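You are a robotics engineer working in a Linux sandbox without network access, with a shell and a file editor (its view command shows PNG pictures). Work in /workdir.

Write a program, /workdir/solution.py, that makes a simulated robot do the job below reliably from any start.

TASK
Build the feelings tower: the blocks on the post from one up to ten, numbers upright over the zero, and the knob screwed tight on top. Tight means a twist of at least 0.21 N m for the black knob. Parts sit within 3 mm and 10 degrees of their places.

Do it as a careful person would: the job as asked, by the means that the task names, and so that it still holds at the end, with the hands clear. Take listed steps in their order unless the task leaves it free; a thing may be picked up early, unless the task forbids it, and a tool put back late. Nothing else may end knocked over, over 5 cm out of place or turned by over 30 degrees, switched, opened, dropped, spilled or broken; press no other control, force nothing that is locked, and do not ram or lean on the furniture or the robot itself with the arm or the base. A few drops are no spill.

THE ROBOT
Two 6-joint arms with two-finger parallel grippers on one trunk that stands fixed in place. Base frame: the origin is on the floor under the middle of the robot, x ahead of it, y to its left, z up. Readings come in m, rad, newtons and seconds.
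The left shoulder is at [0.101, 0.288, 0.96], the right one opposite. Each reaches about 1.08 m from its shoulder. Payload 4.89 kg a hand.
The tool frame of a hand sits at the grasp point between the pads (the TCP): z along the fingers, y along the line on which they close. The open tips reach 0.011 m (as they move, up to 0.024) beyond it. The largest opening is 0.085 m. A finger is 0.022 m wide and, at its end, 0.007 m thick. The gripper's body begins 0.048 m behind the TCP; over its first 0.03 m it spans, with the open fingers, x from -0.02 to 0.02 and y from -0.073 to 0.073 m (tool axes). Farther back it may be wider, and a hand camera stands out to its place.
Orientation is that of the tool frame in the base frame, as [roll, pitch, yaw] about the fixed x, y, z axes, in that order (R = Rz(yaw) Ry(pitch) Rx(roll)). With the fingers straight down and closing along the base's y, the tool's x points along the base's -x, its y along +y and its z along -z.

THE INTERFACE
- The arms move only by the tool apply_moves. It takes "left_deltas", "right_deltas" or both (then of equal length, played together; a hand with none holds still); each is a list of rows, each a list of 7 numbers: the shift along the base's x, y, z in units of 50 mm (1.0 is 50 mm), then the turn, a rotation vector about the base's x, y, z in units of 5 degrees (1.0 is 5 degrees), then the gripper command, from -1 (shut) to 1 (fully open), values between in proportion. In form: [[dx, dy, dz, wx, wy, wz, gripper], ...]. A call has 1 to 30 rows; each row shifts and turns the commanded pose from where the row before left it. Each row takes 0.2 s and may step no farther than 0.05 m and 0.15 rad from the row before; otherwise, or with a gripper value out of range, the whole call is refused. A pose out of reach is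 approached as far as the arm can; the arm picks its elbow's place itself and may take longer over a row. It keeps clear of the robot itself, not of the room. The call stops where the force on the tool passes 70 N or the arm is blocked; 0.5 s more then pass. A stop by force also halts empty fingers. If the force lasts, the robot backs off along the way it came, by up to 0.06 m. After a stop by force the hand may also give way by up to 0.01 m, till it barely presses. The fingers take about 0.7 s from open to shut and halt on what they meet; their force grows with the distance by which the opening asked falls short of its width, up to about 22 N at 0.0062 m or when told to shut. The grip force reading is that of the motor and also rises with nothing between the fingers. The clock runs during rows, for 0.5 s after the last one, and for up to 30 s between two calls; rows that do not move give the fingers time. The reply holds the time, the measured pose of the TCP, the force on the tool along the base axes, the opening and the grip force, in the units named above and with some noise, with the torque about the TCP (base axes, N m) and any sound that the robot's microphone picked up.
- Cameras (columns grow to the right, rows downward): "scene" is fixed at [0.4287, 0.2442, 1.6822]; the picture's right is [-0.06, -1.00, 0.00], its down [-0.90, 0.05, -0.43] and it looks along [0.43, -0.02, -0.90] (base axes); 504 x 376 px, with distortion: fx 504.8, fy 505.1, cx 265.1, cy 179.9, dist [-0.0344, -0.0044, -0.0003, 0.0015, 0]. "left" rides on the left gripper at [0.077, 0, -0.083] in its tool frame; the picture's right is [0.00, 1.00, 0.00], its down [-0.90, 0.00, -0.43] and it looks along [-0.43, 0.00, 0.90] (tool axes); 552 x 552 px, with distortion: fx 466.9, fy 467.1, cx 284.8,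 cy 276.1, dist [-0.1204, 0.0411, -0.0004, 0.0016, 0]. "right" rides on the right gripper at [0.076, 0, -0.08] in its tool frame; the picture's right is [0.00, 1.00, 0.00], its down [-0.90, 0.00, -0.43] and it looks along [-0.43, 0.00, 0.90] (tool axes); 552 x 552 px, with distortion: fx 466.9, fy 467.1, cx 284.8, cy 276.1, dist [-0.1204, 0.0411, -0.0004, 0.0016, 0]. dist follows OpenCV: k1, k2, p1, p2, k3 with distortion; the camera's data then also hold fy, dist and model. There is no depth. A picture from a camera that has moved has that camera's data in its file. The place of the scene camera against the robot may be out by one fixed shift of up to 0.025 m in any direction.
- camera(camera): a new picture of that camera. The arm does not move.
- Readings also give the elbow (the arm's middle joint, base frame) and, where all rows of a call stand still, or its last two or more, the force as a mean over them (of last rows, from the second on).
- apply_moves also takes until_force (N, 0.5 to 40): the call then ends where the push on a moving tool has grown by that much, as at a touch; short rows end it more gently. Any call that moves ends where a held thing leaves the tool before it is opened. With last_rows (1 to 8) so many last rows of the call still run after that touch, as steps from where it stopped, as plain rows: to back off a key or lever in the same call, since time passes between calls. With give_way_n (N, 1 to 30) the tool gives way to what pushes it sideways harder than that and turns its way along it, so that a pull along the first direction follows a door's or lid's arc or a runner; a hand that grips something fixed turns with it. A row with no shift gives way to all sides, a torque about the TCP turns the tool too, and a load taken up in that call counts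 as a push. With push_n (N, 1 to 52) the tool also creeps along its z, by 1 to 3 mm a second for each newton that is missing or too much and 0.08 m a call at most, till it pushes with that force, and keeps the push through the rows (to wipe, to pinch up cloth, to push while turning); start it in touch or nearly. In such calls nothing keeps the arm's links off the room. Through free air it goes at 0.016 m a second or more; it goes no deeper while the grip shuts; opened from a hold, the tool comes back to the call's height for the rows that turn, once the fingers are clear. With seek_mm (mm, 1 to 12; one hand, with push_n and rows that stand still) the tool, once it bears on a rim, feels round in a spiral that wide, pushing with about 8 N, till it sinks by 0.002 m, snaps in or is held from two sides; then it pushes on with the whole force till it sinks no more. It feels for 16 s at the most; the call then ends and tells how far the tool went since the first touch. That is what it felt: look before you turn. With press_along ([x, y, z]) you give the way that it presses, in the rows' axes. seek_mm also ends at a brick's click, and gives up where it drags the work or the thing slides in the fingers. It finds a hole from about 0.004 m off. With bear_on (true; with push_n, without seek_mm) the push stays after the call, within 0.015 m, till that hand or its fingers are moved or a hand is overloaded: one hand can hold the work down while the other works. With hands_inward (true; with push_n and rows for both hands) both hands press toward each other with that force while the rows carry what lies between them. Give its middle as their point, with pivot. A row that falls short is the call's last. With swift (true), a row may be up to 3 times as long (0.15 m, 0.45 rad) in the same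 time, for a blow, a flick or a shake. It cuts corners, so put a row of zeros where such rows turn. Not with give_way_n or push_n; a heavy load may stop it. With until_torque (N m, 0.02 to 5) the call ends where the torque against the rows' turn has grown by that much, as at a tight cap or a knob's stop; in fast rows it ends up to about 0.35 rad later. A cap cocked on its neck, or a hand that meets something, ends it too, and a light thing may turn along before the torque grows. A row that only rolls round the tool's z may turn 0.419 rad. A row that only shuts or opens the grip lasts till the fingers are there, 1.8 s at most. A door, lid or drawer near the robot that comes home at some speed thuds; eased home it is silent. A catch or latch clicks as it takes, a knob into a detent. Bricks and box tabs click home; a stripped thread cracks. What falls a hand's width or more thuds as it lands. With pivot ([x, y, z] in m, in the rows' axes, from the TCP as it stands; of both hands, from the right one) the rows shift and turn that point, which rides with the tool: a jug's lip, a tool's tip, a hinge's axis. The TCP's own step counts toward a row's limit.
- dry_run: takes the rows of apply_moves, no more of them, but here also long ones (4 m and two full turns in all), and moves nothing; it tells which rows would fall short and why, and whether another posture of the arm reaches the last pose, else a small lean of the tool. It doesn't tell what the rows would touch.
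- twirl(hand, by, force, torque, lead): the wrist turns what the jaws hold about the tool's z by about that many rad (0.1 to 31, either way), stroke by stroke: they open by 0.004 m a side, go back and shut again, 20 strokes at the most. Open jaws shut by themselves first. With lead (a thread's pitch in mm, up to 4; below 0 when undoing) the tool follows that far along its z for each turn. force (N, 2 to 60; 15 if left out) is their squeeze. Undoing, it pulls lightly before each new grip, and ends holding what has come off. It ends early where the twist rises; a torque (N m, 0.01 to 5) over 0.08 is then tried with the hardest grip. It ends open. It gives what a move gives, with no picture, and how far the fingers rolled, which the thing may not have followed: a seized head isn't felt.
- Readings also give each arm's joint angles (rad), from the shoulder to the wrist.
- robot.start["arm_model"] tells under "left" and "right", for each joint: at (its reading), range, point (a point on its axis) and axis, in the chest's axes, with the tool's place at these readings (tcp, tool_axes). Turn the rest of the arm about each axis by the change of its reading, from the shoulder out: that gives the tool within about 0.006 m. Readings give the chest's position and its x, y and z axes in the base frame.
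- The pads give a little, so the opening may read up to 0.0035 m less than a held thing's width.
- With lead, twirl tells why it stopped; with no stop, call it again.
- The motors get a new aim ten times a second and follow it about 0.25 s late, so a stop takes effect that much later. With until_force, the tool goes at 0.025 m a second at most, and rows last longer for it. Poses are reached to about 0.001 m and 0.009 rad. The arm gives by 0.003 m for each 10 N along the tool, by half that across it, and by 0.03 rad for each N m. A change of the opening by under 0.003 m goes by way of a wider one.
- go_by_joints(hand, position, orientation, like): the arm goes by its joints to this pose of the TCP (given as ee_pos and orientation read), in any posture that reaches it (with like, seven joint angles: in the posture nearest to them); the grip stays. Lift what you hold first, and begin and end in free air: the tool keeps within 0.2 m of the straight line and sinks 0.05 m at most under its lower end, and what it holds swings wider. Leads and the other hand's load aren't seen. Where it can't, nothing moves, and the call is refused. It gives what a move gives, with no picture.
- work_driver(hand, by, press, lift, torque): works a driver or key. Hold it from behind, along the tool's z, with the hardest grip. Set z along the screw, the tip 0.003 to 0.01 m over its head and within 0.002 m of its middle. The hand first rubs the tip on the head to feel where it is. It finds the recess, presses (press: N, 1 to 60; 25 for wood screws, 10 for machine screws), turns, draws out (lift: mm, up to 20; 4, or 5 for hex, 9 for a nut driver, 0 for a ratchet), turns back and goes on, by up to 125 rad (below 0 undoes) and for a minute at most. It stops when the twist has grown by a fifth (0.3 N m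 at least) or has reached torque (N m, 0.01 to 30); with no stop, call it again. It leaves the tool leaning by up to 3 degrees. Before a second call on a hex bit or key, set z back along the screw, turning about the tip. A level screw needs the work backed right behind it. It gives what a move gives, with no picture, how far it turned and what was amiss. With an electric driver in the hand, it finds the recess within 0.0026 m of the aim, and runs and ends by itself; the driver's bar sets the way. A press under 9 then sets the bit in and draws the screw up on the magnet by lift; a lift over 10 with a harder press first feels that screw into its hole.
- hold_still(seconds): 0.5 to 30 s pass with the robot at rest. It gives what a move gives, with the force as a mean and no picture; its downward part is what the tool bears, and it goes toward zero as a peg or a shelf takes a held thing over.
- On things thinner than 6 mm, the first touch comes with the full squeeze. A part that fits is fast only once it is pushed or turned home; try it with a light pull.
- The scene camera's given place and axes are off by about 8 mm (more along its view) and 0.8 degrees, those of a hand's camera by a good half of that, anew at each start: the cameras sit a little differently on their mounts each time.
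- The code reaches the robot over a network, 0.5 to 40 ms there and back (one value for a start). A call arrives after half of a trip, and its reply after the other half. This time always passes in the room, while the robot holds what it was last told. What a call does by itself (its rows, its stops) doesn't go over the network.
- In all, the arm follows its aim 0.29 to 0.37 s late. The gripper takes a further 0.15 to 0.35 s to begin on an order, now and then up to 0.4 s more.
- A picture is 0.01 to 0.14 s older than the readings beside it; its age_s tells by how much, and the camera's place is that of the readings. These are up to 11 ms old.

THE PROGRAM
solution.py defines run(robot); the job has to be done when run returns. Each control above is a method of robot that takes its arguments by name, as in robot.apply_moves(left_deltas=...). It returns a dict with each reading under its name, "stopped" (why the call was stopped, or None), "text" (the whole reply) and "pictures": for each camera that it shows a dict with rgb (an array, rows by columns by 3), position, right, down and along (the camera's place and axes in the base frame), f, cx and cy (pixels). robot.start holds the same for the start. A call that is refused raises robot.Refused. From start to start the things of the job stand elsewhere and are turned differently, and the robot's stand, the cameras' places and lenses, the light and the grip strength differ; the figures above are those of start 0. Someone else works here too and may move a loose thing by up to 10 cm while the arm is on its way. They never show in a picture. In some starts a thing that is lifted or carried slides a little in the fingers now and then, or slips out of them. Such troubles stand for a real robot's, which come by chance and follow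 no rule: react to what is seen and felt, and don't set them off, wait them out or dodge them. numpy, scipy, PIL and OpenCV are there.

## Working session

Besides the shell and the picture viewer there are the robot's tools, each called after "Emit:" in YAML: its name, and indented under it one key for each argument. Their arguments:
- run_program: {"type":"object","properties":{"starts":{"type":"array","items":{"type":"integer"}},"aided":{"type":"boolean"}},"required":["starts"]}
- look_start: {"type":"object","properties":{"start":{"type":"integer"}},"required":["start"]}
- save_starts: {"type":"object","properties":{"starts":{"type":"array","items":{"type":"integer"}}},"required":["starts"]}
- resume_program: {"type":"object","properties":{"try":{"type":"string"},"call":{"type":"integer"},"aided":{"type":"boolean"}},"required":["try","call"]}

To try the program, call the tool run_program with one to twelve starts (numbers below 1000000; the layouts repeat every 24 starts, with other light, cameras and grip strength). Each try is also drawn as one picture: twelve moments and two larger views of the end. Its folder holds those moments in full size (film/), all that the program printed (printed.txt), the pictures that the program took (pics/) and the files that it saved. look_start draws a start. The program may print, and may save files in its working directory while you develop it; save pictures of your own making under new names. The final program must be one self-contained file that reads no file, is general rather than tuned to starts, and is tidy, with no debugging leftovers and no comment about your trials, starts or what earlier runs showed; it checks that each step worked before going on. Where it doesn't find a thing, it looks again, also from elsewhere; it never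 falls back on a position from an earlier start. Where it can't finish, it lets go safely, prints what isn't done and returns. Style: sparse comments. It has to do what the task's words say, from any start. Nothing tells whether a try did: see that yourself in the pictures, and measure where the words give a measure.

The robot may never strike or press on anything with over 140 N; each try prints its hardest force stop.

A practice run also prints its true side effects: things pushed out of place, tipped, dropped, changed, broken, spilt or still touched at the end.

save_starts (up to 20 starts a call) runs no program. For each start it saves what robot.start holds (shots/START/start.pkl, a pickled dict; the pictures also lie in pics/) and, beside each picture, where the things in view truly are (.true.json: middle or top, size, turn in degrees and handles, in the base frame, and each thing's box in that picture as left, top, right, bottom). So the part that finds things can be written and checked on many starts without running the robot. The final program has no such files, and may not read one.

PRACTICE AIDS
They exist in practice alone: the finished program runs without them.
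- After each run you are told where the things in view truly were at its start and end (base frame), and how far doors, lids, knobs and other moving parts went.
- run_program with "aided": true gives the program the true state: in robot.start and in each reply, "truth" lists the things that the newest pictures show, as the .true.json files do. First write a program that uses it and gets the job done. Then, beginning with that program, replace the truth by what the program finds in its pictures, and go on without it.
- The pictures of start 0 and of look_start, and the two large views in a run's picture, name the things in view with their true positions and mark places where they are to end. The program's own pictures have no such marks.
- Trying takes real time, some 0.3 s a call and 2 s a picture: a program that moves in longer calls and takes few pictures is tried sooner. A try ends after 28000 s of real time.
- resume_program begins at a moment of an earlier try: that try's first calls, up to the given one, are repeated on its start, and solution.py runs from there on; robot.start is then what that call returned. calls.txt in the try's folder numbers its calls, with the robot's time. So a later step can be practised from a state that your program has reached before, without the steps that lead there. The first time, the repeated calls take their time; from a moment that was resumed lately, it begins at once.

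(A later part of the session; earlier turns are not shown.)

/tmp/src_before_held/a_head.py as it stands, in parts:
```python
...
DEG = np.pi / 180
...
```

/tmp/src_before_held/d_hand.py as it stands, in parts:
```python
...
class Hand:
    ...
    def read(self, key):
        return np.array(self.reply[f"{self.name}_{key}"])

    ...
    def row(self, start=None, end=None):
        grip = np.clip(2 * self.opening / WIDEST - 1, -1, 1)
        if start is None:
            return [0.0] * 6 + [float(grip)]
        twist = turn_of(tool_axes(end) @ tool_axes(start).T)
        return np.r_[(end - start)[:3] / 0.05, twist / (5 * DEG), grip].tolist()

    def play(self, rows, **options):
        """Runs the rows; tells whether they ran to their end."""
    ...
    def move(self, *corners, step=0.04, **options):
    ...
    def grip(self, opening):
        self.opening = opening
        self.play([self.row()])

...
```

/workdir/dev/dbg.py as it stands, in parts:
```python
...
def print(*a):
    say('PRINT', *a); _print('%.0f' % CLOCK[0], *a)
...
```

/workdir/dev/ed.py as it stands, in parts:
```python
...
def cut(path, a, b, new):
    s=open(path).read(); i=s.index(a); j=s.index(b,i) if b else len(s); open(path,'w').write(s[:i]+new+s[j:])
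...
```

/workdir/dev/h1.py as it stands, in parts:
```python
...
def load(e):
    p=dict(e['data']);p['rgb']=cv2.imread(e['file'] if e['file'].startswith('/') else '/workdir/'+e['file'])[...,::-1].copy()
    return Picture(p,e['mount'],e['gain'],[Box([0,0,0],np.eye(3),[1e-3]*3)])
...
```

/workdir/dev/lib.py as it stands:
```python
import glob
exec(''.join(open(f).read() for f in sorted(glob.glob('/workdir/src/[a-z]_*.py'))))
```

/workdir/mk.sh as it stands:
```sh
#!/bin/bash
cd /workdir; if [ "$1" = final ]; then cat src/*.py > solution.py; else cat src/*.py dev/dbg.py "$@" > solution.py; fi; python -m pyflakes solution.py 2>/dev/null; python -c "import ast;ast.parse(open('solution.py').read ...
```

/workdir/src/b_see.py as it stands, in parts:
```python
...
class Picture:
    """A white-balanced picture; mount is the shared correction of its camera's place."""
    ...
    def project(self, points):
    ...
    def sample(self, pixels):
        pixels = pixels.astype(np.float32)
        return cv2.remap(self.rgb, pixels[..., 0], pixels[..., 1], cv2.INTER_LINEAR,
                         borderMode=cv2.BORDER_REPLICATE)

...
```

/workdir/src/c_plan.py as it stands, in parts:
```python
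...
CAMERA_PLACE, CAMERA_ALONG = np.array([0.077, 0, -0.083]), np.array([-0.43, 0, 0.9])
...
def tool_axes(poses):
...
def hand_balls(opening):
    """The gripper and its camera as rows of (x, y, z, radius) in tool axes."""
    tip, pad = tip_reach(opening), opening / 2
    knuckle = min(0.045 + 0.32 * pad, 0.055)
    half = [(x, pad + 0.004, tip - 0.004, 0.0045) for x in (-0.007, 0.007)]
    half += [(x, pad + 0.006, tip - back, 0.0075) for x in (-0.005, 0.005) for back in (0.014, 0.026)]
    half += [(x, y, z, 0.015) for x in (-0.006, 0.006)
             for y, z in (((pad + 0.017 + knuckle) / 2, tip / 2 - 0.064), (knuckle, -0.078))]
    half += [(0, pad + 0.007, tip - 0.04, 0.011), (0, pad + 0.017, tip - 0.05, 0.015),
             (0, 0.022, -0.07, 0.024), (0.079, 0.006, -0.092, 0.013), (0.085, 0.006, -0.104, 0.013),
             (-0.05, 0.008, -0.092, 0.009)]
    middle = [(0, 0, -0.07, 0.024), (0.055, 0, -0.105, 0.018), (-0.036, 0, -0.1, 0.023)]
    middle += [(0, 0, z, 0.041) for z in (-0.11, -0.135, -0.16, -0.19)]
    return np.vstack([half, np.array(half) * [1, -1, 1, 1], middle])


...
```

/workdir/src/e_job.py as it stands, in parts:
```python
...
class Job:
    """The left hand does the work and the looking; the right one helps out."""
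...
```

```bash
cd /workdir; sed -n 330,640p src/e_job.py
```

```text
        pose = self.approach(name, grasp[0], opening)
        self.descend(name, pose)
        hand.grip(0.0)
        if not -0.005 < hand.width - width < 0.004:
            hand.grip(opening)
            hand.move(raised(pose, LOOK_HEIGHT))
            self.doubted.add(name)
            raise Retry(f"the fingers did not close on {part}")
        scene.unseen.clear()
        hand.hold = Hold(scene.loose.pop(name), hand.pose[:3], tool_axes(hand.pose))
        if scene.post().distance(part.centre) < 0.006:
            clear = raised(pose, scene.table + STUD_TOP + 0.025 - part.centre[2])
            lifted = not hand.feel(clear, 8)
        else:
            lifted = hand.move(raised(pose, LOOK_HEIGHT), step=0.03)
        if not lifted or not self.inspect() and part.is_block:
            hand.feel(pose, 4)
            self.note(self.let_go(lambda here: raised(here, LOOK_HEIGHT)), [])
            self.doubted.add(name)
            raise Retry(f"{part} did not come up in the fingers")

    def coax(self, part):
        """Shifts a part out of a corner with the shut fingers of either hand."""
        self.doubted.add(part.name)
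        self.travel(LEFT_REST)
        shifts = self.planner(part.name).shifts(part)[:2]
        shifts += [0.028 * unit(shift) for shift in shifts]
        best = (-0.003, None)
        for shift, hand, on_top in itertools.product(shifts, (self.hand, self.helper), (False, True)):
            room, start, end = self.planner(part.name, hand).stroke(part, shift, on_top)
            best = max(best, (room, (hand, start, end, shift, on_top)), key=first)
            if room > 0.0025:
                break
        if best[1] is None:
            self.scene.unseen.clear()
            raise Retry(f"there is no way to get at {part}")
        hand, start, end, shift, on_top = best[1]
        self.travel(raised(start, 0.025), 0.0, hand)
        hand.settle(raised(start, 0.025))
        hand.feel(raised(start, -0.005 * on_top), 3)
        if hand.pose[2] < start[2] + 0.008 and not hand.leant:
            pressing = {"push_n": 4, "press_along": [0, 0, -1]} if on_top else {"until_force": 10}
            for pose in between(hand.pose, hand.pose + end - start, 0.025)[1:]:
                if not hand.move(pose, step=0.005, **pressing) or hand.pose[2] < start[2] - 0.004:
                    break
            self.last_seen[part.name] = part.centre + shift
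        hand.move(raised(hand.pose, 0.025))
        self.scene.loose.pop(part.name)
        self.rest_helper()

    def let_go(self, then):
        """Opens the fingers and takes them away; returns the part as it was left."""
        hand = self.hand
        hold, hand.hold = hand.hold, None
        part = hold.placed(hand.pose)
        self.last_seen[part.name] = part.centre
        hand.grip(hold.opening)
        hand.move(then(hand.pose))
        return part

    def lay_down(self):
        """Lays the held part on the table, turned a step nearer to what the tower needs."""
        hand = self.hand
        for _ in range(3):
            plan = self.planner().laying([hand.hold], self.last_seen[hand.hold.part.name])
            if plan is None:
                raise GiveUp(f"there is no place to lay {hand.hold.part} down")
            pose = plan[1]
            self.travel(raised(pose, 0.03))
            hand.feel(raised(pose, -0.001), 4)
            if hand.pose[2] < pose[2] + 0.008:
                break
            hand.move(raised(pose, LOOK_HEIGHT))
            self.inspect()
        part = self.let_go(lambda here: raised(here, LOOK_HEIGHT))
        lowest = np.abs(part.axes[2]).argmax()
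        up = part.axes[:, lowest] * np.sign(part.axes[2, lowest])
        part.axes = turn(np.cross(up, UP)) @ part.axes
        part.centre[2] = self.scene.table + part.rise()
        self.note(part, [])

    def line_up(self, further=0.0):
        """Brings the held part over the post, or that much further on; returns the pose that seats it, or None."""
        hand = self.hand
        poses = self.planner().mounting(hand.hold)
        if poses is None:
            return None
        self.travel(stood_back(poses[1]))
        self.inspect()
        if not self.confirm("stand", self.latest):
            raise Retry("the stand is not where it was")
        for _ in range(3):
            poses = self.planner().mounting(hand.hold)
            if poses is None:
                return None
            if np.linalg.norm(hand.pose[:3] - poses[1][:3]) < 0.004:
                goal, hover = shifted(np.array(poses), further * heading(poses[0][3]))
                hand.settle(hover)
                return goal
            hand.move(poses[1], step=0.03)
            self.inspect()
        return None

    def thread(self, name):
        """Carries the held block down the post to its seat and lets it go there."""
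        hand, scene = self.hand, self.scene
        for further in (0, 0, 0.0027, -0.0027, 0.0054, -0.0054):
            goal = self.line_up(further)
            if goal is None:
                return self.lay_down()
            over = hand.pose
            on_post = max(goal[2], over[2] - 0.034)
            hand.feel(np.r_[goal[:2], on_post - 0.001, goal[3:]], 7)
            if hand.pose[2] < on_post + 0.008:
                break
            hand.move(over)
        else:
            return self.lay_down()
        for attempt in range(6):
            if hand.pose[2] < goal[2] + 0.002:
                break
            if attempt:
                self.inspect()
                gap = hand.hold.placed(hand.pose).centre[2] - scene.seat(name).centre[2]
                goal[2] = hand.pose[2] - gap
                if gap < 0.002:
                    break
            goal[:2] = hand.pose[:2] + np.clip(0.0004 * hand.force()[:2], -0.002, 0.002)
            hand.feel(raised(goal, -0.001), 8 + 2 * attempt)
        self.let_go(withdrawn)
        if not self.seated(name):
            self.doubted.add(name)
            raise Retry(f"block {name} is not seen at its seat")
        scene.stacked = name

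    def find_stud(self, goal):
        """Feels round the goal till the held knob sinks onto the stud; tells whether it did."""
        hand = self.hand

        def touch(shift):
            pose = shifted(goal, shift)
            hand.settle(raised(pose, 0.016))
            hand.feel(pose, 3)
            return hand.pose[2]

        rim = min(touch(side * 0.007 * tool_axes(goal)[:, 1]) for side in (-1, 1))
        if abs(rim - KNOB_HEIGHT / 2 - goal[2]) < 0.005:
            if any(touch(0.001 * np.sqrt(k) * heading(2.4 * k)) < rim - 0.0016 for k in range(25)):
                return True
            if self.knob_fell:
                # A fallen knob that sinks nowhere has its hole on top.
                hand.hold.part.axes = hand.hold.part.axes @ np.diag([1.0, -1, -1])
        hand.move(raised(goal, 0.025))
        return False

    def knob_grasp(self):
        """The pose that grasps the knob at its place."""
        centre = self.scene.seat("knob").centre
        return np.r_[centre + 0.02 * UP, self.hand.arm.bearing(centre), 0, 0]

    def screw(self):
        """Sets the held knob on the stud and turns it tight while the right hand holds the stand."""
        hand = self.hand
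        goal = self.line_up()
        if goal is None or not self.find_stud(goal):
            return self.lay_down()
        hand.hold = None
        self.last_seen["knob"] = self.scene.seat("knob").centre
        self.doubted.add("knob")
        tight = False
        if not hand.twirl(3 * np.pi, STARTING_TORQUE) and hand.width > KNOB_RADIUS:
            torque = TIGHT_TORQUE if self.hold_stand() else UNHELD_TORQUE
            for _ in range(7):
                if not tight and hand.width > KNOB_RADIUS:
                    hand.feel(self.knob_grasp(), 6)
                    tight = hand.twirl(3 * np.pi, torque)
        self.tight = tight and abs(self.knob_gap()) < 0.003
        if not self.tight:
            self.unscrew()
            raise Retry("the knob did not go home")

    def knob_gap(self):
        """Feels how far the knob's top stands above its place; far below zero if there is no knob on the stud."""
        hand, top = self.hand, self.knob_grasp()
        top[2:4] = self.scene.table + STUD_TOP + KNOB_HEIGHT / 2 + tip_reach(0), hand.pose[3]
        hand.move(raised(top, 0.02))
        hand.grip(0.0)
        hand.feel(raised(top, -0.007), 3)
        gap = hand.pose[2] - top[2]
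        hand.move(raised(top, 0.02))
        return gap

    def unscrew(self):
        """Takes the knob off the stud again, if it is on it."""
        hand, seat, grasp = self.hand, self.scene.seat("knob"), self.knob_grasp()
        hold = Hold(seat, grasp[:3], tool_axes(grasp))
        for _ in range(6):
            gap = self.knob_gap()
            if gap < -0.005:
                break
            hand.grip(hold.opening)
            hand.feel(raised(grasp, gap), 6)
            hand.twirl(-4 * np.pi, 2 * TIGHT_TORQUE)
            if abs(hand.width - hold.width) < 0.004:
                hand.hold, hand.opening = hold, 0.0
                self.doubted.discard("knob")
                hand.feel(raised(hand.pose, 0.025), 6)
                return
        self.knob_fell = True

    def hold_stand(self):
        """Presses the stand's base down with the right hand's fingertips; tells whether that can be done."""
        helper, stand = self.helper, self.scene.stand
        spots = stand.to_base(np.array([(x, y, stand.half[2]) for x in (-0.046, -0.023, 0, 0.023, 0.046)
                                        for y in (-0.033, 0, 0.033)]))
        poses = np.array([(*spot - aimed(azimuth, tilt) @ [0.011, 0, tip_reach(0)], azimuth, tilt, 0)
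                          for spot in spots for tilt in np.array([35, 42, 50]) * DEG
                          for azimuth in helper.arm.bearing(spot) + np.arange(-40, 41, 10) * DEG])
        rooms = self.planner(hand=helper).column_room(raised(poses, 0.015), 0.0, 0.02) - 0.005 * poses[:, 4]
        for pose in poses[np.argsort(-rooms)[:min(3, (rooms > -0.005).sum())]]:
            with contextlib.suppress(Retry):
                self.travel(raised(pose, 0.02), 0.0, helper)
                if helper.feel(raised(pose, -0.004), 4) and helper.pose[2] < pose[2] + 0.006:
                    return helper.play([helper.row()] * 8, push_n=20, press_along=[0, 0, -1], bear_on=True)
                helper.move(raised(pose, 0.02))
        return False

    def rest_helper(self):
        helper = self.helper
        if np.linalg.norm(helper.pose[:3] - RIGHT_REST[:3]) > 0.05:
            if helper.read("force")[2] > 8:
                helper.move(raised(helper.pose, 0.025))
            self.travel(RIGHT_REST, 0.0, helper)

    def recover(self, name):
        """Frees the fingers after the part has slipped out of them."""
        hand = self.hand
        near_post = self.scene.post().distance(hand.hold.placed(hand.pose).centre) < 0.02
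        self.let_go(withdrawn if near_post else lambda here: raised(here, 0.02))
        self.doubted.add(name)
        self.knob_fell |= name == "knob"

    def done(self, name):
        return self.tight if name == "knob" else self.scene.stacked >= name

    def step(self, name):
        """Takes one part as far toward its place in the tower as one grasp can."""
        scene = self.scene
        self.rest_helper()
        if "stand" in self.doubted or not scene.stacked:
            self.locate("stand")
        if not self.hand.hold:
            part = self.locate(name)
            if part.is_block and part.offset(scene.seat(name)) < 0.005:
                scene.stacked = scene.loose.pop(name).name
                return
            if part.is_block or scene.post().distance(part.centre) > 0.006:
                self.pick(part)
            else:
                self.doubted.add(scene.loose.pop(name).name)
                self.travel(raised(self.knob_grasp(), 0.04))
                self.unscrew()
        if self.hand.hold and name == "knob":
            self.screw()
        elif self.hand.hold:
            self.thread(name)

    def add(self, name):
        """Puts one part into the tower, planning anew whenever something goes amiss."""
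        setbacks = 0
        for _ in range(24):
            try:
                self.step(name)
            except Slipped:
                print(f"Trying again: {Part(name)} slipped from the fingers")
                self.recover(name)
            except Retry as reason:
                print(f"Trying again: {reason}")
                setbacks += 1
                if setbacks % 3 == 0 and not self.hand.hold:
                    self.doubted.add(name)
            if self.done(name):
                return
        raise GiveUp(f"{Part(name)} could not be put on")

    def clear_off(self):
        """Lays down what is still held and takes both hands away from the work."""
        if self.scene.wall is None:
            return
        for step in (lambda: self.hand.hold and self.lay_down(), self.rest_helper, lambda: self.travel(LEFT_REST)):
            with contextlib.suppress(GiveUp, Retry, Slipped, self.robot.Refused):
                step()


def run(robot):
    job = Job(robot)
    try:
        job.survey()
        for name in (*BLOCKS, "knob"):
            job.add(name)
    except (GiveUp, robot.Refused) as reason:
        print(f"Stopped: {reason}.")
    finally:
        job.clear_off()
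    left = [str(Part(name)) for name in (*BLOCKS, "knob") if not job.done(name)]
    print(f"Not in place: {', '.join(left)}." if left else "The tower is built and the knob is tight.")
```

```bash
cd /workdir; cat /tmp/m7.py; cat dev/p1.py; cat dev/tl.sh; ls runs | tail -30
```

```text
import sys;sys.path.insert(0,'dev')
from p1 import *
sc=scene_of(4);sc.speaker.centre[:2]=[.858,-.037];arm=Arm(pickle.load(open('shots/4/start.pkl','rb')),'left')
H=hand_balls(0.0)
for p in ([918.3,19.5,792.5,143.2,-57.6,-1.4],[926.4,21.1,793.5,143.2,-57.1,-.5],[924,20,793.1,140.1,-56.8,1.5],[927.1,20.4,793.1,138.1,-56.3,3.5]):
    pose=np.array(p)*[1e-3,1e-3,1e-3,DEG,DEG,DEG]
    c,r,ok=arm.balls(pose[None],H);res=[]
    for k,(b,m) in enumerate(sc.obstacles(1)):
        d=b.distance(c[0])-r
        for i in np.argsort(d)[:3]: res.append((round(float(d[i])*1e3,1),int(i),(H[i]*1e3).round().tolist() if i<len(H) else 'arm',b.centre.round(3).tolist()))
    print(p);[print('   ',x) for x in sorted(res)[:5]]
    ax=tool_axes(pose)
    print('   speaker top edge in tool axes',[(((np.array([x,-.002,.855])-pose[:3])@ax)*1e3).round().tolist() for x in (.823,.845,.87,.893)])
import sys;sys.path.insert(0,'dev')
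from lib import *; from tr import *; import time,pickle
OFF=dict(enumerate([0,.05,0,.05,.05,.05,0,.05,.05,.05,0,.05,0,.1,.05,.05,.15,.05,.05,.05,0,.05,.05,.15]))
def scene_of(s):
    T=truth(s);sc=Scene();o=OFF[s]
    for n,t in T.items():
        p=Part(n);p=p.at([*t['centre'][:2],.73+p.rise()],yawed(t['yaw']*DEG))
        if n=='stand': sc.stand=p
        else: sc.loose[n]=p
    sc.wall=.568+o;sc.speaker=Box([.857,-.083+o,.73+.0625],np.eye(3),SPEAKER_SIZE)
    c,ax=pickle.load(open('/workdir/dev/sheets.pkl','rb'))[s];sc.sheet=Box(c+[.003,0,0],ax,(.2,.46,.34))
    return sc
def rest_balls(arm,pose):
    c,r,_=arm.balls(pose[None],hand_balls(.085));return c[0,r>.01],r[r>.01]
def play(sc,st,names,cur=None):
    arm=Arm(st,'left');R=Arm(st,'right');out=[];cur=np.array([.8,.2,1.03,-90*DEG,10*DEG,0]) if cur is None else cur
    def go(goal,op,hold=None):
        nonlocal cur
        if Planner(sc,arm).route(cur,goal,op,hold) is None: out.append('NOROUTE')
        cur=goal
    for n in names:
        for k in range(9):
            P=Planner(sc,arm,n);part=sc.loose[n];g=P.best_grasp(part)
            if not g:
                go(LEFT_REST,.085);shifts=P.shifts(part)[:2];shifts+=[.028*unit(x) for x in shifts];best=(-.003,None)
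                for shift,a,top in itertools.product(shifts,(arm,R),(0,1)):
                    room,p,e=Planner(sc,a,n,None if a is arm else rest_balls(arm,LEFT_REST)).stroke(part,shift,top);best=max(best,(room,(a,p,e,shift,top)),key=first)
                    if room>.0025: break
                if not best[1]: out.append(f'{n}:NOGRASP({len(shifts)})');break
                a,p,e,shift,top=best[1]
                if a is arm: go(raised(p,.025),0);cur=raised(e,.025)
                elif Planner(sc,R,None,rest_balls(arm,LEFT_REST)).route(RIGHT_REST,raised(p,.025),0) is None: out.append('NOROUTE-R')
                part.centre=part.centre+shift
                if a is R and Planner(sc,R,n,rest_balls(arm,LEFT_REST)).route(raised(e,.025),RIGHT_REST,0) is None: out.append('NOROUTE-RB')
                out.append('%s%s(%s|%s|%.1f)'%('LR'[a is R],('PUSH','DRAW')[top],' '.join('%.0f'%v for v in p[3:]/DEG),(shift[:2]*100).round().astype(int),best[0]*1e3));continue
            pose,hold=g;go(raised(pose,LOOK_HEIGHT),hold.opening);del sc.loose[n];hold=Hold(hold.placed(pose),pose[:3],tool_axes(pose));m=P.mounting(hold)
            if m:
                go(stood_back(m[1]),hold.width,hold);cur=withdrawn(m[0]) if n!='knob' else raised(m[0],.035);out.append(f'{n}');break
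            l=P.laying([hold],part.centre)
            if not l: out.append('NOLAY');break
            go(raised(l[1],.03),hold.width,hold);cur=raised(l[1],LOOK_HEIGHT);sc.loose[n]=hold.placed(l[1]);out.append(f'[{pose[3]/DEG:.0f}/{pose[4]/DEG:.0f} {np.linalg.norm(sc.loose[n].centre-part.centre)*100:.0f}cm]')
        else: out.append('LOOP')
        sc.loose.pop(n,None)
        if n!='knob': sc.stacked=n
    go(LEFT_REST,0)
    return out
if __name__=='__main__':
  for s in map(int,sys.argv[1:]) if sys.argv[1:] else range(24):
    t0=time.time();out=play(scene_of(s),pickle.load(open(f'shots/{s}/start.pkl','rb')),list(range(1,11))+['knob'])
    print(s,'t%.1f'%(time.time()-t0),' '.join(out),flush=True)
def why(P,pose,op,n=1):
    c,r,ok=P.arm.balls(pose[None],hand_balls(op));c=c[0];out=[]
    for i,(b,m) in enumerate(P.scene.obstacles(n)):
        d=b.distance(c)-r-m
        if d.min()<.006: out.append((getattr(b,'name',None) or (b.half*2).round(2).tolist(),int(d.argmin()),round(d.min()*1e3)))
    return out
#!/bin/bash
# last run's trace, short
d=${1:-$(ls -d /workdir/runs/* | tail -1)}; grep -v -E 'route|fitted|^.{7} +(grip|print)' $d/trace.txt | cut -c1-${W:-175}
011_start39
011_start42
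011_start52
012_start39
013_start39
014_start39
015_start39
016_start39
017_start42
017_start52
018_start39
019_start39
020_start31
020_start32
020_start34
020_start41
021_start30
021_start33
021_start38
021_start44
021_start46
021_start56
022_start35
022_start48
022_start49
022_start50
022_start53
022_start63
022_start66
022_start76
```

```bash
cd /workdir; cat dev/only1.py; cat dev/dbg.py; sed -n 1,75p src/b_see.py; ls dev
```

```text
# ---- development: stops after the first block
_add = Job.add
def add(self, name):
    if name != 1: raise GiveUp('enough')
    _add(self, name)
Job.add = add


# ---- development wrapper: records every call and prints a trace
import pickle, time, traceback, functools
TRACE = []
def say(*a):
    line = '%6.1f ' % CLOCK[0] + ' '.join(str(x) for x in a)
    TRACE.append(line)
CLOCK = [0.0]
def fmt(x):
    if isinstance(x, Part): return '%s%s yaw %.0f up %.2f' % (x.name, (x.centre * 1e3).round(1).tolist(), x.yaw / DEG, x.axes[2, 2])
    if isinstance(x, np.ndarray) and x.shape == (6,): return '(%s|%s)' % (' '.join('%.1f' % v for v in x[:3] * 1e3), ' '.join('%.1f' % v for v in x[3:] / DEG))
    if isinstance(x, Picture): return 'pic%d' % x.number
    if isinstance(x, Hold): return 'hold%s' % (x.part.centre * 1e3).round(1).tolist()
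    if isinstance(x, (tuple, list)): return '[' + ' '.join(fmt(y) for y in x[:3]) + ('' if len(x) < 4 else ' ..%d' % len(x)) + ']'
    if isinstance(x, np.ndarray): return str(x.round(3).tolist()) if x.size < 7 else 'array'
    if isinstance(x, float): return '%.4g' % x
    return 'fn' if callable(x) else str(x)
DEPTH = [0]
def traced(cls, name, after=None, before=False):
    f = getattr(cls, name)
    @functools.wraps(f)
    def g(self, *a, **k):
        if before: say(' ' * DEPTH[0] + '> ' + name, *map(fmt, a))
        DEPTH[0] += 1; t0 = time.process_time()
        try: r = f(self, *a, **k)
        finally: DEPTH[0] -= 1
        if not before: say(' ' * DEPTH[0] + name, *map(fmt, a), '->', fmt(r), after(self, *a) if after else '', '' if time.process_time() - t0 < 2 else 'cpu%.0f' % (time.process_time() - t0))
        return r
    setattr(cls, name, g)
for n in ('pick', 'coax', 'lay_down', 'thread', 'screw', 'search', 'hold_stand', 'survey', 'unscrew', 'recover'):
    traced(Job, n, before=True)
traced(Job, 'detect', lambda j, n, p: fmt(j.known(n))); traced(Job, 'knob_gap'); traced(Job, 'find_stud'); traced(Job, 'examine', lambda j, g, p: fmt(j.known(g.name)));traced(Job, 'fitted'); traced(Job, 'seated', lambda j, *a: fmt(LASTFIT[1]) + ' share %.2f' % LASTFIT[0]); traced(Hand, 'twirl', lambda h, *a: fmt(h.pose) + ' rolled %s w %s' % (h.reply.get('fingers rolled'), h.width))
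traced(Job, 'confirm', lambda j, n, p: fmt(j.known(n)) + ' share %.2f' % LASTFIT[0])
traced(Job, 'inspect', lambda j: fmt(j.hand.hold) + ' ' + fmt(j.hand.hold.placed(j.hand.pose)) + ' share %.2f' % LASTFIT[0])
traced(Hand, 'feel', lambda h, *a: fmt(h.pose) + ' F %s' % h.read('force').tolist()); traced(Hand, 'force'); traced(Hand, 'grip', lambda h, *a: h.width)
traced(Planner, 'best_grasp'); traced(Planner, 'shifts'); traced(Planner, 'route')
LASTFIT = [0.0, None]
_fit = fit
def fit(*a, **k):
    r = _fit(*a, **k); LASTFIT[:] = r[0], a[0]; return r
_read = read_print
def read_print(part, *a):
    r = _read(part, *a); say(' ' * DEPTH[0] + 'print', fmt(part), 'lead %.2f' % r); return r
_init = Picture.__init__
def _numbered(self, data, *a, **k):
    _init(self, data, *a, **k); self.number = data.get('number', -1)
Picture.__init__ = _numbered
class Recorder:
    def __init__(self, robot):
        self.robot, self.start, self.Refused = robot, robot.start, robot.Refused
        self.log = [('start', {}, self.slim(robot.start))]
    def slim(self, o):
        o = dict(o)
        if o.get('pictures'): o['pictures'] = {c: {k: v for k, v in p.items() if k != 'rgb'} for c, p in o['pictures'].items()}
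        return o
    def __getattr__(self, name):
        def call(**k):
            o = getattr(self.robot, name)(**k)
            for p in (o.get('pictures') or {}).values(): p['number'] = len(self.log)
            self.log.append((name, k, self.slim(o))); CLOCK[0] = o.get('time_s', CLOCK[0])
            odd = [x for x in o if not x.startswith(('left_', 'right_', 'chest', 'stopped', 'stops so', 'hardest')) and 'joints allow' not in x and x not in ('taken', 'text', 'time_s', 'pictures', 'truth', 'fingers rolled', 'strokes')]
            if odd: say('!! call', len(self.log) - 1, [(x, o[x]) for x in odd])
            if o.get('stopped') and 'as much as was asked' not in o['stopped']: say('!! call', len(self.log) - 1, o['stopped'])
            return o
        return call
_job_init = Job.__init__
JOBS = []
def _keep(self, robot):
    _job_init(self, robot); JOBS.append(self)
Job.__init__ = _keep
_run, _print = run, print
def print(*a):
    say('PRINT', *a); _print('%.0f' % CLOCK[0], *a)
def run(robot, save=True):
    r = Recorder(robot); t0 = time.process_time()
    try: _run(r)
    except Exception:
        say(traceback.format_exc()); _print(traceback.format_exc()[-500:])
        if not save: raise
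    finally:
        s = JOBS[-1].scene
        say('room', s.wall, s.speaker and s.speaker.centre.round(3), s.sheet and s.sheet.to_base(np.array([-.098, 0, -.14])).round(3), 'table', s.table, (JOBS[-1].mount * 1e3).round(1))
        _print('calls', len(r.log), 'cpu %.0f' % (time.process_time() - t0), 'odd', sum('!!' in x for x in TRACE))
        if save:
            pickle.dump(r.log, open('log.pkl', 'wb')); open('trace.txt', 'w').write('\n'.join(TRACE) + '\n')


# ---------------------------------------------------------------- seeing

class Picture:
    """A white-balanced picture; mount is the shared correction of its camera's place."""

    def __init__(self, data, mount, gain, blockers=()):
        self.raw = data["rgb"]
        self.mount = mount
        self.blockers = list(blockers)
        self.glare = 0.0
        self.given_eye = np.array(data["position"], float)
        self.given_axes = Rotation.from_matrix(
            np.array([data["right"], data["down"], data["along"]], float).T).as_matrix()
        self.focal = np.array([data["f"], data.get("fy", data["f"])])
        self.middle = np.array([data["cx"], data["cy"]])
        self.dist = np.array(data.get("dist", np.zeros(5)), float)
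        self.balance(gain)

    def balance(self, gain):
        self.rgb = (self.raw * gain).astype(np.float32)
        self.map_key = self.map = None

    @property
    def eye(self):
        return self.given_eye + self.given_axes @ self.mount[:3]

    @property
    def axes(self):
        return self.given_axes @ turn(self.mount[3:])

    def project(self, points):
        local = (points - self.eye) @ self.axes
        depth = np.maximum(local[..., 2], 1e-4)
        x, y = local[..., 0] / depth, local[..., 1] / depth
        k1, k2, p1, p2, k3 = self.dist
        r = x * x + y * y
        bounded = np.minimum(r, 1.2)
        scale = 1 + bounded * (k1 + bounded * (k2 + bounded * k3))
        bent = np.stack([x * scale + 2 * p1 * x * y + p2 * (r + 2 * x * x),
                         y * scale + 2 * p2 * x * y + p1 * (r + 2 * y * y)], -1)
        return np.where(r[..., None] < 4, bent * self.focal + self.middle, -1e3)

    def shows(self, points, others=(), border=5):
        pixels = self.project(points)
        shown = ((pixels > border) & (pixels < np.array(self.raw.shape[1::-1]) - 1 - border)).all(-1)
        for box in [*self.blockers, *others]:
            shown[shown] = ~box.hides(self.eye, points[shown])
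        return shown

    def sample(self, pixels):
        pixels = pixels.astype(np.float32)
        return cv2.remap(self.rgb, pixels[..., 0], pixels[..., 1], cv2.INTER_LINEAR,
                         borderMode=cv2.BORDER_REPLICATE)

    def table_map(self, height):
        """The picture laid onto the level plane at that height, and where it is valid."""
        if self.map_key != (height, *self.mount):
            points = map_point(np.moveaxis(np.indices(MAP_SHAPE), 0, -1), height)
            valid = self.shows(points[::4, ::4].copy()).astype(np.uint8)
            valid = cv2.erode(valid, np.ones((2, 2), np.uint8)).repeat(4, 0).repeat(4, 1)
            self.map_key, self.map = (height, *self.mount), (self.sample(self.project(points)), valid > 0)
        return self.map


MAP_ORIGIN, MAP_CELL, MAP_SHAPE = np.array([0.52, -0.26]), 0.0015, (440, 760)


def map_point(cells, height):
    flat = MAP_ORIGIN + np.asarray(cells) * MAP_CELL
    return np.concatenate([flat, np.full(flat.shape[:-1] + (1,), height)], -1)


def map_cell(points, eye, height):
base.py
cal.pkl
dbg.py
e1.py
e2.py
e3.py
ed.py
h1.py
held
inj.py
k1.py
k2.py
k3.py
k4.py
k5.py
k6.py
k7.py
k8.py
k9.py
kdrop.py
lg.py
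lib.py
m1.py
m2.py
m3.py
m4.py
m5.py
mkheld.py
mont.py
only1.py
p1.py
p10.py
p2.py
p3.py
p4.py
p5.py
p6.py
p7.py
p8.py
p9.py
res.py
rp.py
s1.py
sheets.pkl
state.py
state_011_start39_265.pkl
state_020_start32_324.pkl
state_020_start34_156.pkl
t1.py
t10.py
t11.py
t2.py
t3.py
t4.py
t5.py
t6.py
t7.py
t8.py
t9.py
tl.sh
tr.py
viz.py
w1.py
w2.py
```

```bash
cd /workdir; cat > dev/g1.py <<'EOF'

def _run(robot):
    job = Job(robot); L, R = job.hand, job.helper
    lp = np.array([0.55, 0.02, 1.0, -90*DEG, 75*DEG, 0]); ax = tool_axes(lp)
    rp = np.array([0, 0, 0, 90*DEG, -10*DEG, 0]); eye = lp[:3] - 0.06*ax[:, 2] - 0.24*ax[:, 0]
    rp[:3] = eye - tool_axes(rp) @ CAMERA_PLACE + [0, -0.03, 0]
    R.move(np.array([0.55, -0.2, 1.2, 90*DEG, -10*DEG, 0]))
    L.move(lp, lp); R.move(rp, rp)
    out = []
    def shots():
        for o in (0.085, 0.054, 0.0):
            L.grip(o); L.play([L.row()]*3)
            d = robot.camera(camera='right')['pictures']['right']
            out.append((dict(d), L.read('ee_pos'), L.read('orientation'), L.width))
    shots()
    L.play([[0, 0, 0, *(ax[:, 2]*1.5), -1.0]]*12 + [L.row()]*2); shots()
    pickle.dump(out, open('g.pkl', 'wb'))
    job.scene.wall = None
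EOF
./mk.sh dev/g1.py
```

```text
(no output)
```

Emit:
run_program:
  starts: [0]
  aided: true

```text
start 0: the program ran to its end; ended at 31 s after 22 calls; force stops 0; side effects: none; picture: runs/023_start0/film.png
truly, at the start (base frame, m): tower stand middle [0.808, 0.182, 0.839], turned -97.0 degrees; number one block middle [0.936, 0.284, 0.739], turned -110.0 degrees; number two block middle [0.872, 0.45, 0.739], turned 70.0 degrees; number three block middle [0.701, 0.428, 0.739], turned -34.0 degrees; number four block middle [0.649, 0.096, 0.739], turned -75.0 degrees; number five block middle [0.706, 0.332, 0.739], turned -66.0 degrees; number six block middle [0.891, 0.042, 0.739], turned 107.0 degrees; number seven block middle [0.685, 0.229, 0.739], turned 22.0 degrees; number eight block middle [0.784, 0.011, 0.739], turned 96.0 degrees; number nine block middle [0.825, 0.334, 0.739], turned 129.0 degrees; number ten block middle [0.718, -0.011, 0.739], turned -87.0 degrees; black knob middle [0.918, 0.11, 0.741], turned 51.0 degrees; blue plug middle [0.646, -0.178, 0.737], turned 0.0 degrees; green plug middle [0.68, -0.102, 0.737], turned 0.0 degrees; white plug middle [0.714, -0.178, 0.737], turned 0.0 degrees; red plug middle [0.748, -0.102, 0.737], turned 0.0 degrees
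truly, at the end (base frame, m): tower stand middle [0.808, 0.182, 0.839], turned -97.0 degrees; number one block middle [0.936, 0.284, 0.739], turned -110.0 degrees; number two block middle [0.872, 0.45, 0.739], turned 70.0 degrees; number three block middle [0.701, 0.428, 0.739], turned -34.0 degrees; number four block middle [0.649, 0.096, 0.739], turned -75.0 degrees; number five block middle [0.706, 0.332, 0.739], turned -66.0 degrees; number six block middle [0.891, 0.042, 0.739], turned 107.0 degrees; number seven block middle [0.685, 0.229, 0.739], turned 22.0 degrees; number eight block middle [0.784, 0.011, 0.739], turned 96.0 degrees; number nine block middle [0.825, 0.334, 0.739], turned 129.0 degrees; number ten block middle [0.718, -0.011, 0.739], turned -87.0 degrees; black knob middle [0.918, 0.11, 0.741], turned 51.0 degrees; green plug middle [0.68, -0.102, 0.737], turned 0.0 degrees; blue plug middle [0.646, -0.178, 0.737], turned 0.0 degrees; red plug middle [0.748, -0.102, 0.737], turned 0.0 degrees; white plug middle [0.714, -0.178, 0.737], turned 0.0 degrees
truly, parts that move: door turns from 0 (shut) to 100 (open) degrees: 0 at the start, 0 to 0 on the way, 0 at the end
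calls 23 cpu 0 odd 0
```

```bash
cd /workdir; cat dev/lib.py; cat > /tmp/g2.py <<'EOF'
import sys;sys.path.insert(0,'dev')
from lib import *; import pickle
out=pickle.load(open('runs/023_start0/g.pkl','rb'))
tiles=[]
for k in (0,1,2,5):
    d,p,o,w=out[k]; pic=Picture(d,np.zeros(6),np.ones(3)); ax=Rotation.from_euler('xyz',o).as_matrix()
    eye=(pic.eye-p)@ax; 
    side=abs(eye[1])>abs(eye[0])
    u=np.arange(-0.1,0.1,0.00025); v=np.arange(0.03,-0.14,-0.00025)
    U,V=np.meshgrid(u,v)
    P=np.stack([U,0*U+np.sign(eye[1])*0.055,V],-1) if side else np.stack([0*U+np.sign(eye[0])*0.0135,U,V],-1)
    im=pic.sample(pic.project(p+P@ax.T)); im=(255*(im/255).clip(0,1)**0.55).astype(np.uint8).copy()
    for g in np.arange(-0.1,0.101,0.02): cv2.line(im,(int((g+.1)/.00025),0),(int((g+.1)/.00025),8),(255,0,0),2)
    for g in np.arange(0.02,-0.14,-0.02): cv2.putText(im,'%d'%round(g*1e3),(2,int((.03-g)/.00025)+4),0,.4,(255,0,0))
    for b in hand_balls(w):
        if b[3]<0.02: cv2.circle(im,(int((b[0 if side else 1]+.1)/.00025),int((.03-b[2])/.00025)),int(b[3]/.00025),(0,255,0),1)
    print(k,w,eye); tiles.append(im)
cv2.imwrite('/tmp/g.png',np.vstack([np.hstack(tiles[:2]),np.hstack(tiles[2:])])[...,::-1])
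EOF
python /tmp/g2.py
```

```text
import glob
exec(''.join(open(f).read() for f in sorted(glob.glob('/workdir/src/[a-z]_*.py'))))
0 0.0853 [-0.24461825 -0.00273153 -0.02994795]
1 0.0544 [-0.24461825 -0.00273153 -0.02994795]
2 0.0 [-0.24461825 -0.00273153 -0.02994795]
5 0.0 [-0.00192319  0.24449191 -0.02982246]
```

View /tmp/g.png

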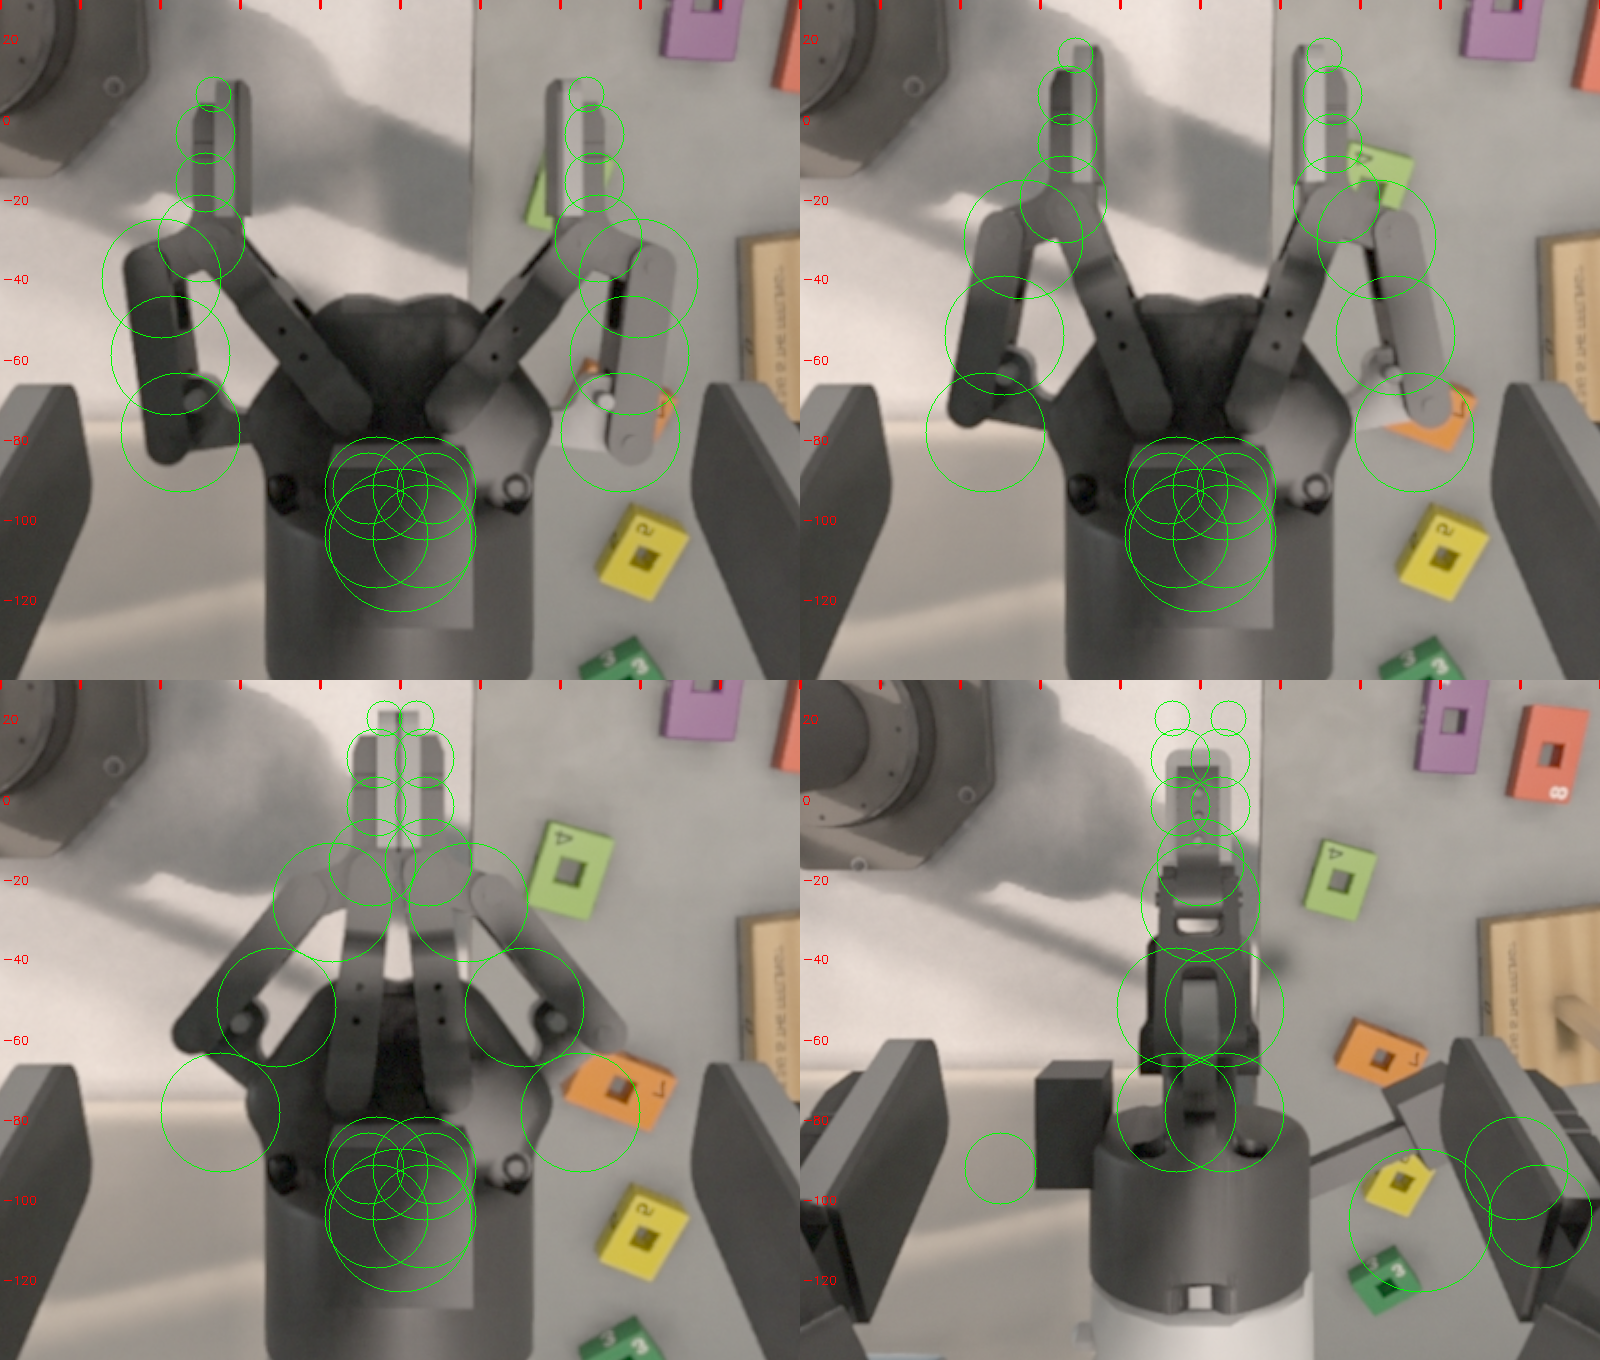

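```bash
cd /workdir; cat dev/ed.py; python - <<'EOF'
exec(open('dev/ed.py').read())
cut(C,"    knuckle = min(0.045 + 0.32 * pad, 0.055)\n","    return np.vstack([half, np.array(half)",
'''    link = np.linspace((pad + 0.0225, tip - 0.05), (min(0.052 + 0.25 * pad, 0.059), -0.062 - 0.56 * pad), 4)
    half = [(x, pad + 0.004, tip - 0.004, 0.0045) for x in (-0.007, 0.007)]
    half += [(x, pad + 0.006, tip - back, 0.0075) for x in (-0.005, 0.005) for back in (0.014, 0.026)]
    half += [(x, y, z, 0.0105) for x in (-0.007, 0.007) for y, z in link]
    half += [(x, pad / 2 + 0.01, tip / 2 - 0.055, 0.012) for x in (-0.008, 0.008)]
    half += [(-0.045, 0.008, z, 0.011) for z in (-0.087, -0.108)]
    half += [(0, pad + 0.008, tip - 0.041, 0.012), (0, 0.02, -0.074, 0.024),
             (0.079, 0.006, -0.092, 0.013), (0.085, 0.006, -0.104, 0.013)]
    middle = [(0, 0, -0.068, 0.024), (0.055, 0, -0.105, 0.018)]
    middle += [(0, 0, z, 0.041) for z in (-0.11, -0.135, -0.16, -0.19)]
''')
EOF
sed -n '/^def hand_balls/,/^class Arm/p' src/c_plan.py; sed -i 's/if b\[3\]<0.02/if b[3]<0.05/; s/P=np.stack(\[U,0\*U+np.sign(eye\[1\])\*0.055,V\],-1) if side else np.stack(\[0\*U+np.sign(eye\[0\])\*0.0135,U,V\],-1)/P=np.stack([U,0*U+np.sign(eye[1])*0.020,V],-1) if side else np.stack([0*U+np.sign(eye[0])*0.025,U,V],-1)/' /tmp/g2.py; python /tmp/g2.py; python /tmp/m7.py
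```

```text
def sub(path, old, new):
    s=open(path).read(); assert s.count(old)==1,(path,old,s.count(old)); open(path,'w').write(s.replace(old,new))
def cut(path, a, b, new):
    s=open(path).read(); i=s.index(a); j=s.index(b,i) if b else len(s); open(path,'w').write(s[:i]+new+s[j:])
A,B,C,D,E=('/workdir/src/'+n+'.py' for n in ('a_head','b_see','c_plan','d_hand','e_job'))
def hand_balls(opening):
    """The gripper and its camera as rows of (x, y, z, radius) in tool axes."""
    tip, pad = tip_reach(opening), opening / 2
    link = np.linspace((pad + 0.0225, tip - 0.05), (min(0.052 + 0.25 * pad, 0.059), -0.062 - 0.56 * pad), 4)
    half = [(x, pad + 0.004, tip - 0.004, 0.0045) for x in (-0.007, 0.007)]
    half += [(x, pad + 0.006, tip - back, 0.0075) for x in (-0.005, 0.005) for back in (0.014, 0.026)]
    half += [(x, y, z, 0.0105) for x in (-0.007, 0.007) for y, z in link]
    half += [(x, pad / 2 + 0.01, tip / 2 - 0.055, 0.012) for x in (-0.008, 0.008)]
    half += [(-0.045, 0.008, z, 0.011) for z in (-0.087, -0.108)]
    half += [(0, pad + 0.008, tip - 0.041, 0.012), (0, 0.02, -0.074, 0.024),
             (0.079, 0.006, -0.092, 0.013), (0.085, 0.006, -0.104, 0.013)]
    middle = [(0, 0, -0.068, 0.024), (0.055, 0, -0.105, 0.018)]
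    middle += [(0, 0, z, 0.041) for z in (-0.11, -0.135, -0.16, -0.19)]
    return np.vstack([half, np.array(half) * [1, -1, 1, 1], middle])


class Arm:
0 0.0853 [-0.24461825 -0.00273153 -0.02994795]
1 0.0544 [-0.24461825 -0.00273153 -0.02994795]
2 0.0 [-0.24461825 -0.00273153 -0.02994795]
5 0.0 [-0.00192319  0.24449191 -0.02982246]
[918.3, 19.5, 792.5, 143.2, -57.6, -1.4]
    (0.3, 13, [7.0, 52.0, -62.0, 10.0], [0.858, -0.037, 0.792])
    (1.7, 12, [7.0, 42.0, -50.0, 10.0], [0.858, -0.037, 0.792])
    (3.1, 11, [7.0, 32.0, -38.0, 10.0], [0.858, -0.037, 0.792])
    (6.8, 50, 'arm', [0.793, 0.202, 0.853])
    (15.0, 53, 'arm', [0.793, 0.202, 0.853])
   speaker top edge in tool axes [[19.0, 76.0, -85.0], [28.0, 63.0, -71.0], [39.0, 47.0, -54.0], [49.0, 33.0, -39.0]]
[926.4, 21.1, 793.5, 143.2, -57.1, -0.5]
    (0.5, 13, [7.0, 52.0, -62.0, 10.0], [0.858, -0.037, 0.792])
    (2.2, 12, [7.0, 42.0, -50.0, 10.0], [0.858, -0.037, 0.792])
    (3.8, 11, [7.0, 32.0, -38.0, 10.0], [0.858, -0.037, 0.792])
    (4.0, 50, 'arm', [0.793, 0.202, 0.853])
    (14.8, 53, 'arm', [0.793, 0.202, 0.853])
   speaker top edge in tool axes [[14.0, 81.0, -91.0], [24.0, 68.0, -76.0], [35.0, 53.0, -59.0], [45.0, 39.0, -44.0]]
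[924, 20, 793.1, 140.1, -56.8, 1.5]
    (0.5, 13, [7.0, 52.0, -62.0, 10.0], [0.858, -0.037, 0.792])
    (1.9, 12, [7.0, 42.0, -50.0, 10.0], [0.858, -0.037, 0.792])
    (3.2, 11, [7.0, 32.0, -38.0, 10.0], [0.858, -0.037, 0.792])
    (3.7, 50, 'arm', [0.793, 0.202, 0.853])
    (14.5, 53, 'arm', [0.793, 0.202, 0.853])
   speaker top edge in tool axes [[17.0, 79.0, -89.0], [26.0, 66.0, -75.0], [37.0, 50.0, -58.0], [47.0, 36.0, -43.0]]
[927.1, 20.4, 793.1, 138.1, -56.3, 3.5]
    (0.5, 13, [7.0, 52.0, -62.0, 10.0], [0.858, -0.037, 0.792])
    (1.9, 12, [7.0, 42.0, -50.0, 10.0], [0.858, -0.037, 0.792])
    (3.0, 50, 'arm', [0.793, 0.202, 0.853])
    (3.4, 11, [7.0, 32.0, -38.0, 10.0], [0.858, -0.037, 0.792])
    (15.1, 53, 'arm', [0.793, 0.202, 0.853])
   speaker top edge in tool axes [[17.0, 81.0, -91.0], [26.0, 67.0, -77.0], [36.0, 51.0, -60.0], [46.0, 37.0, -45.0]]
```

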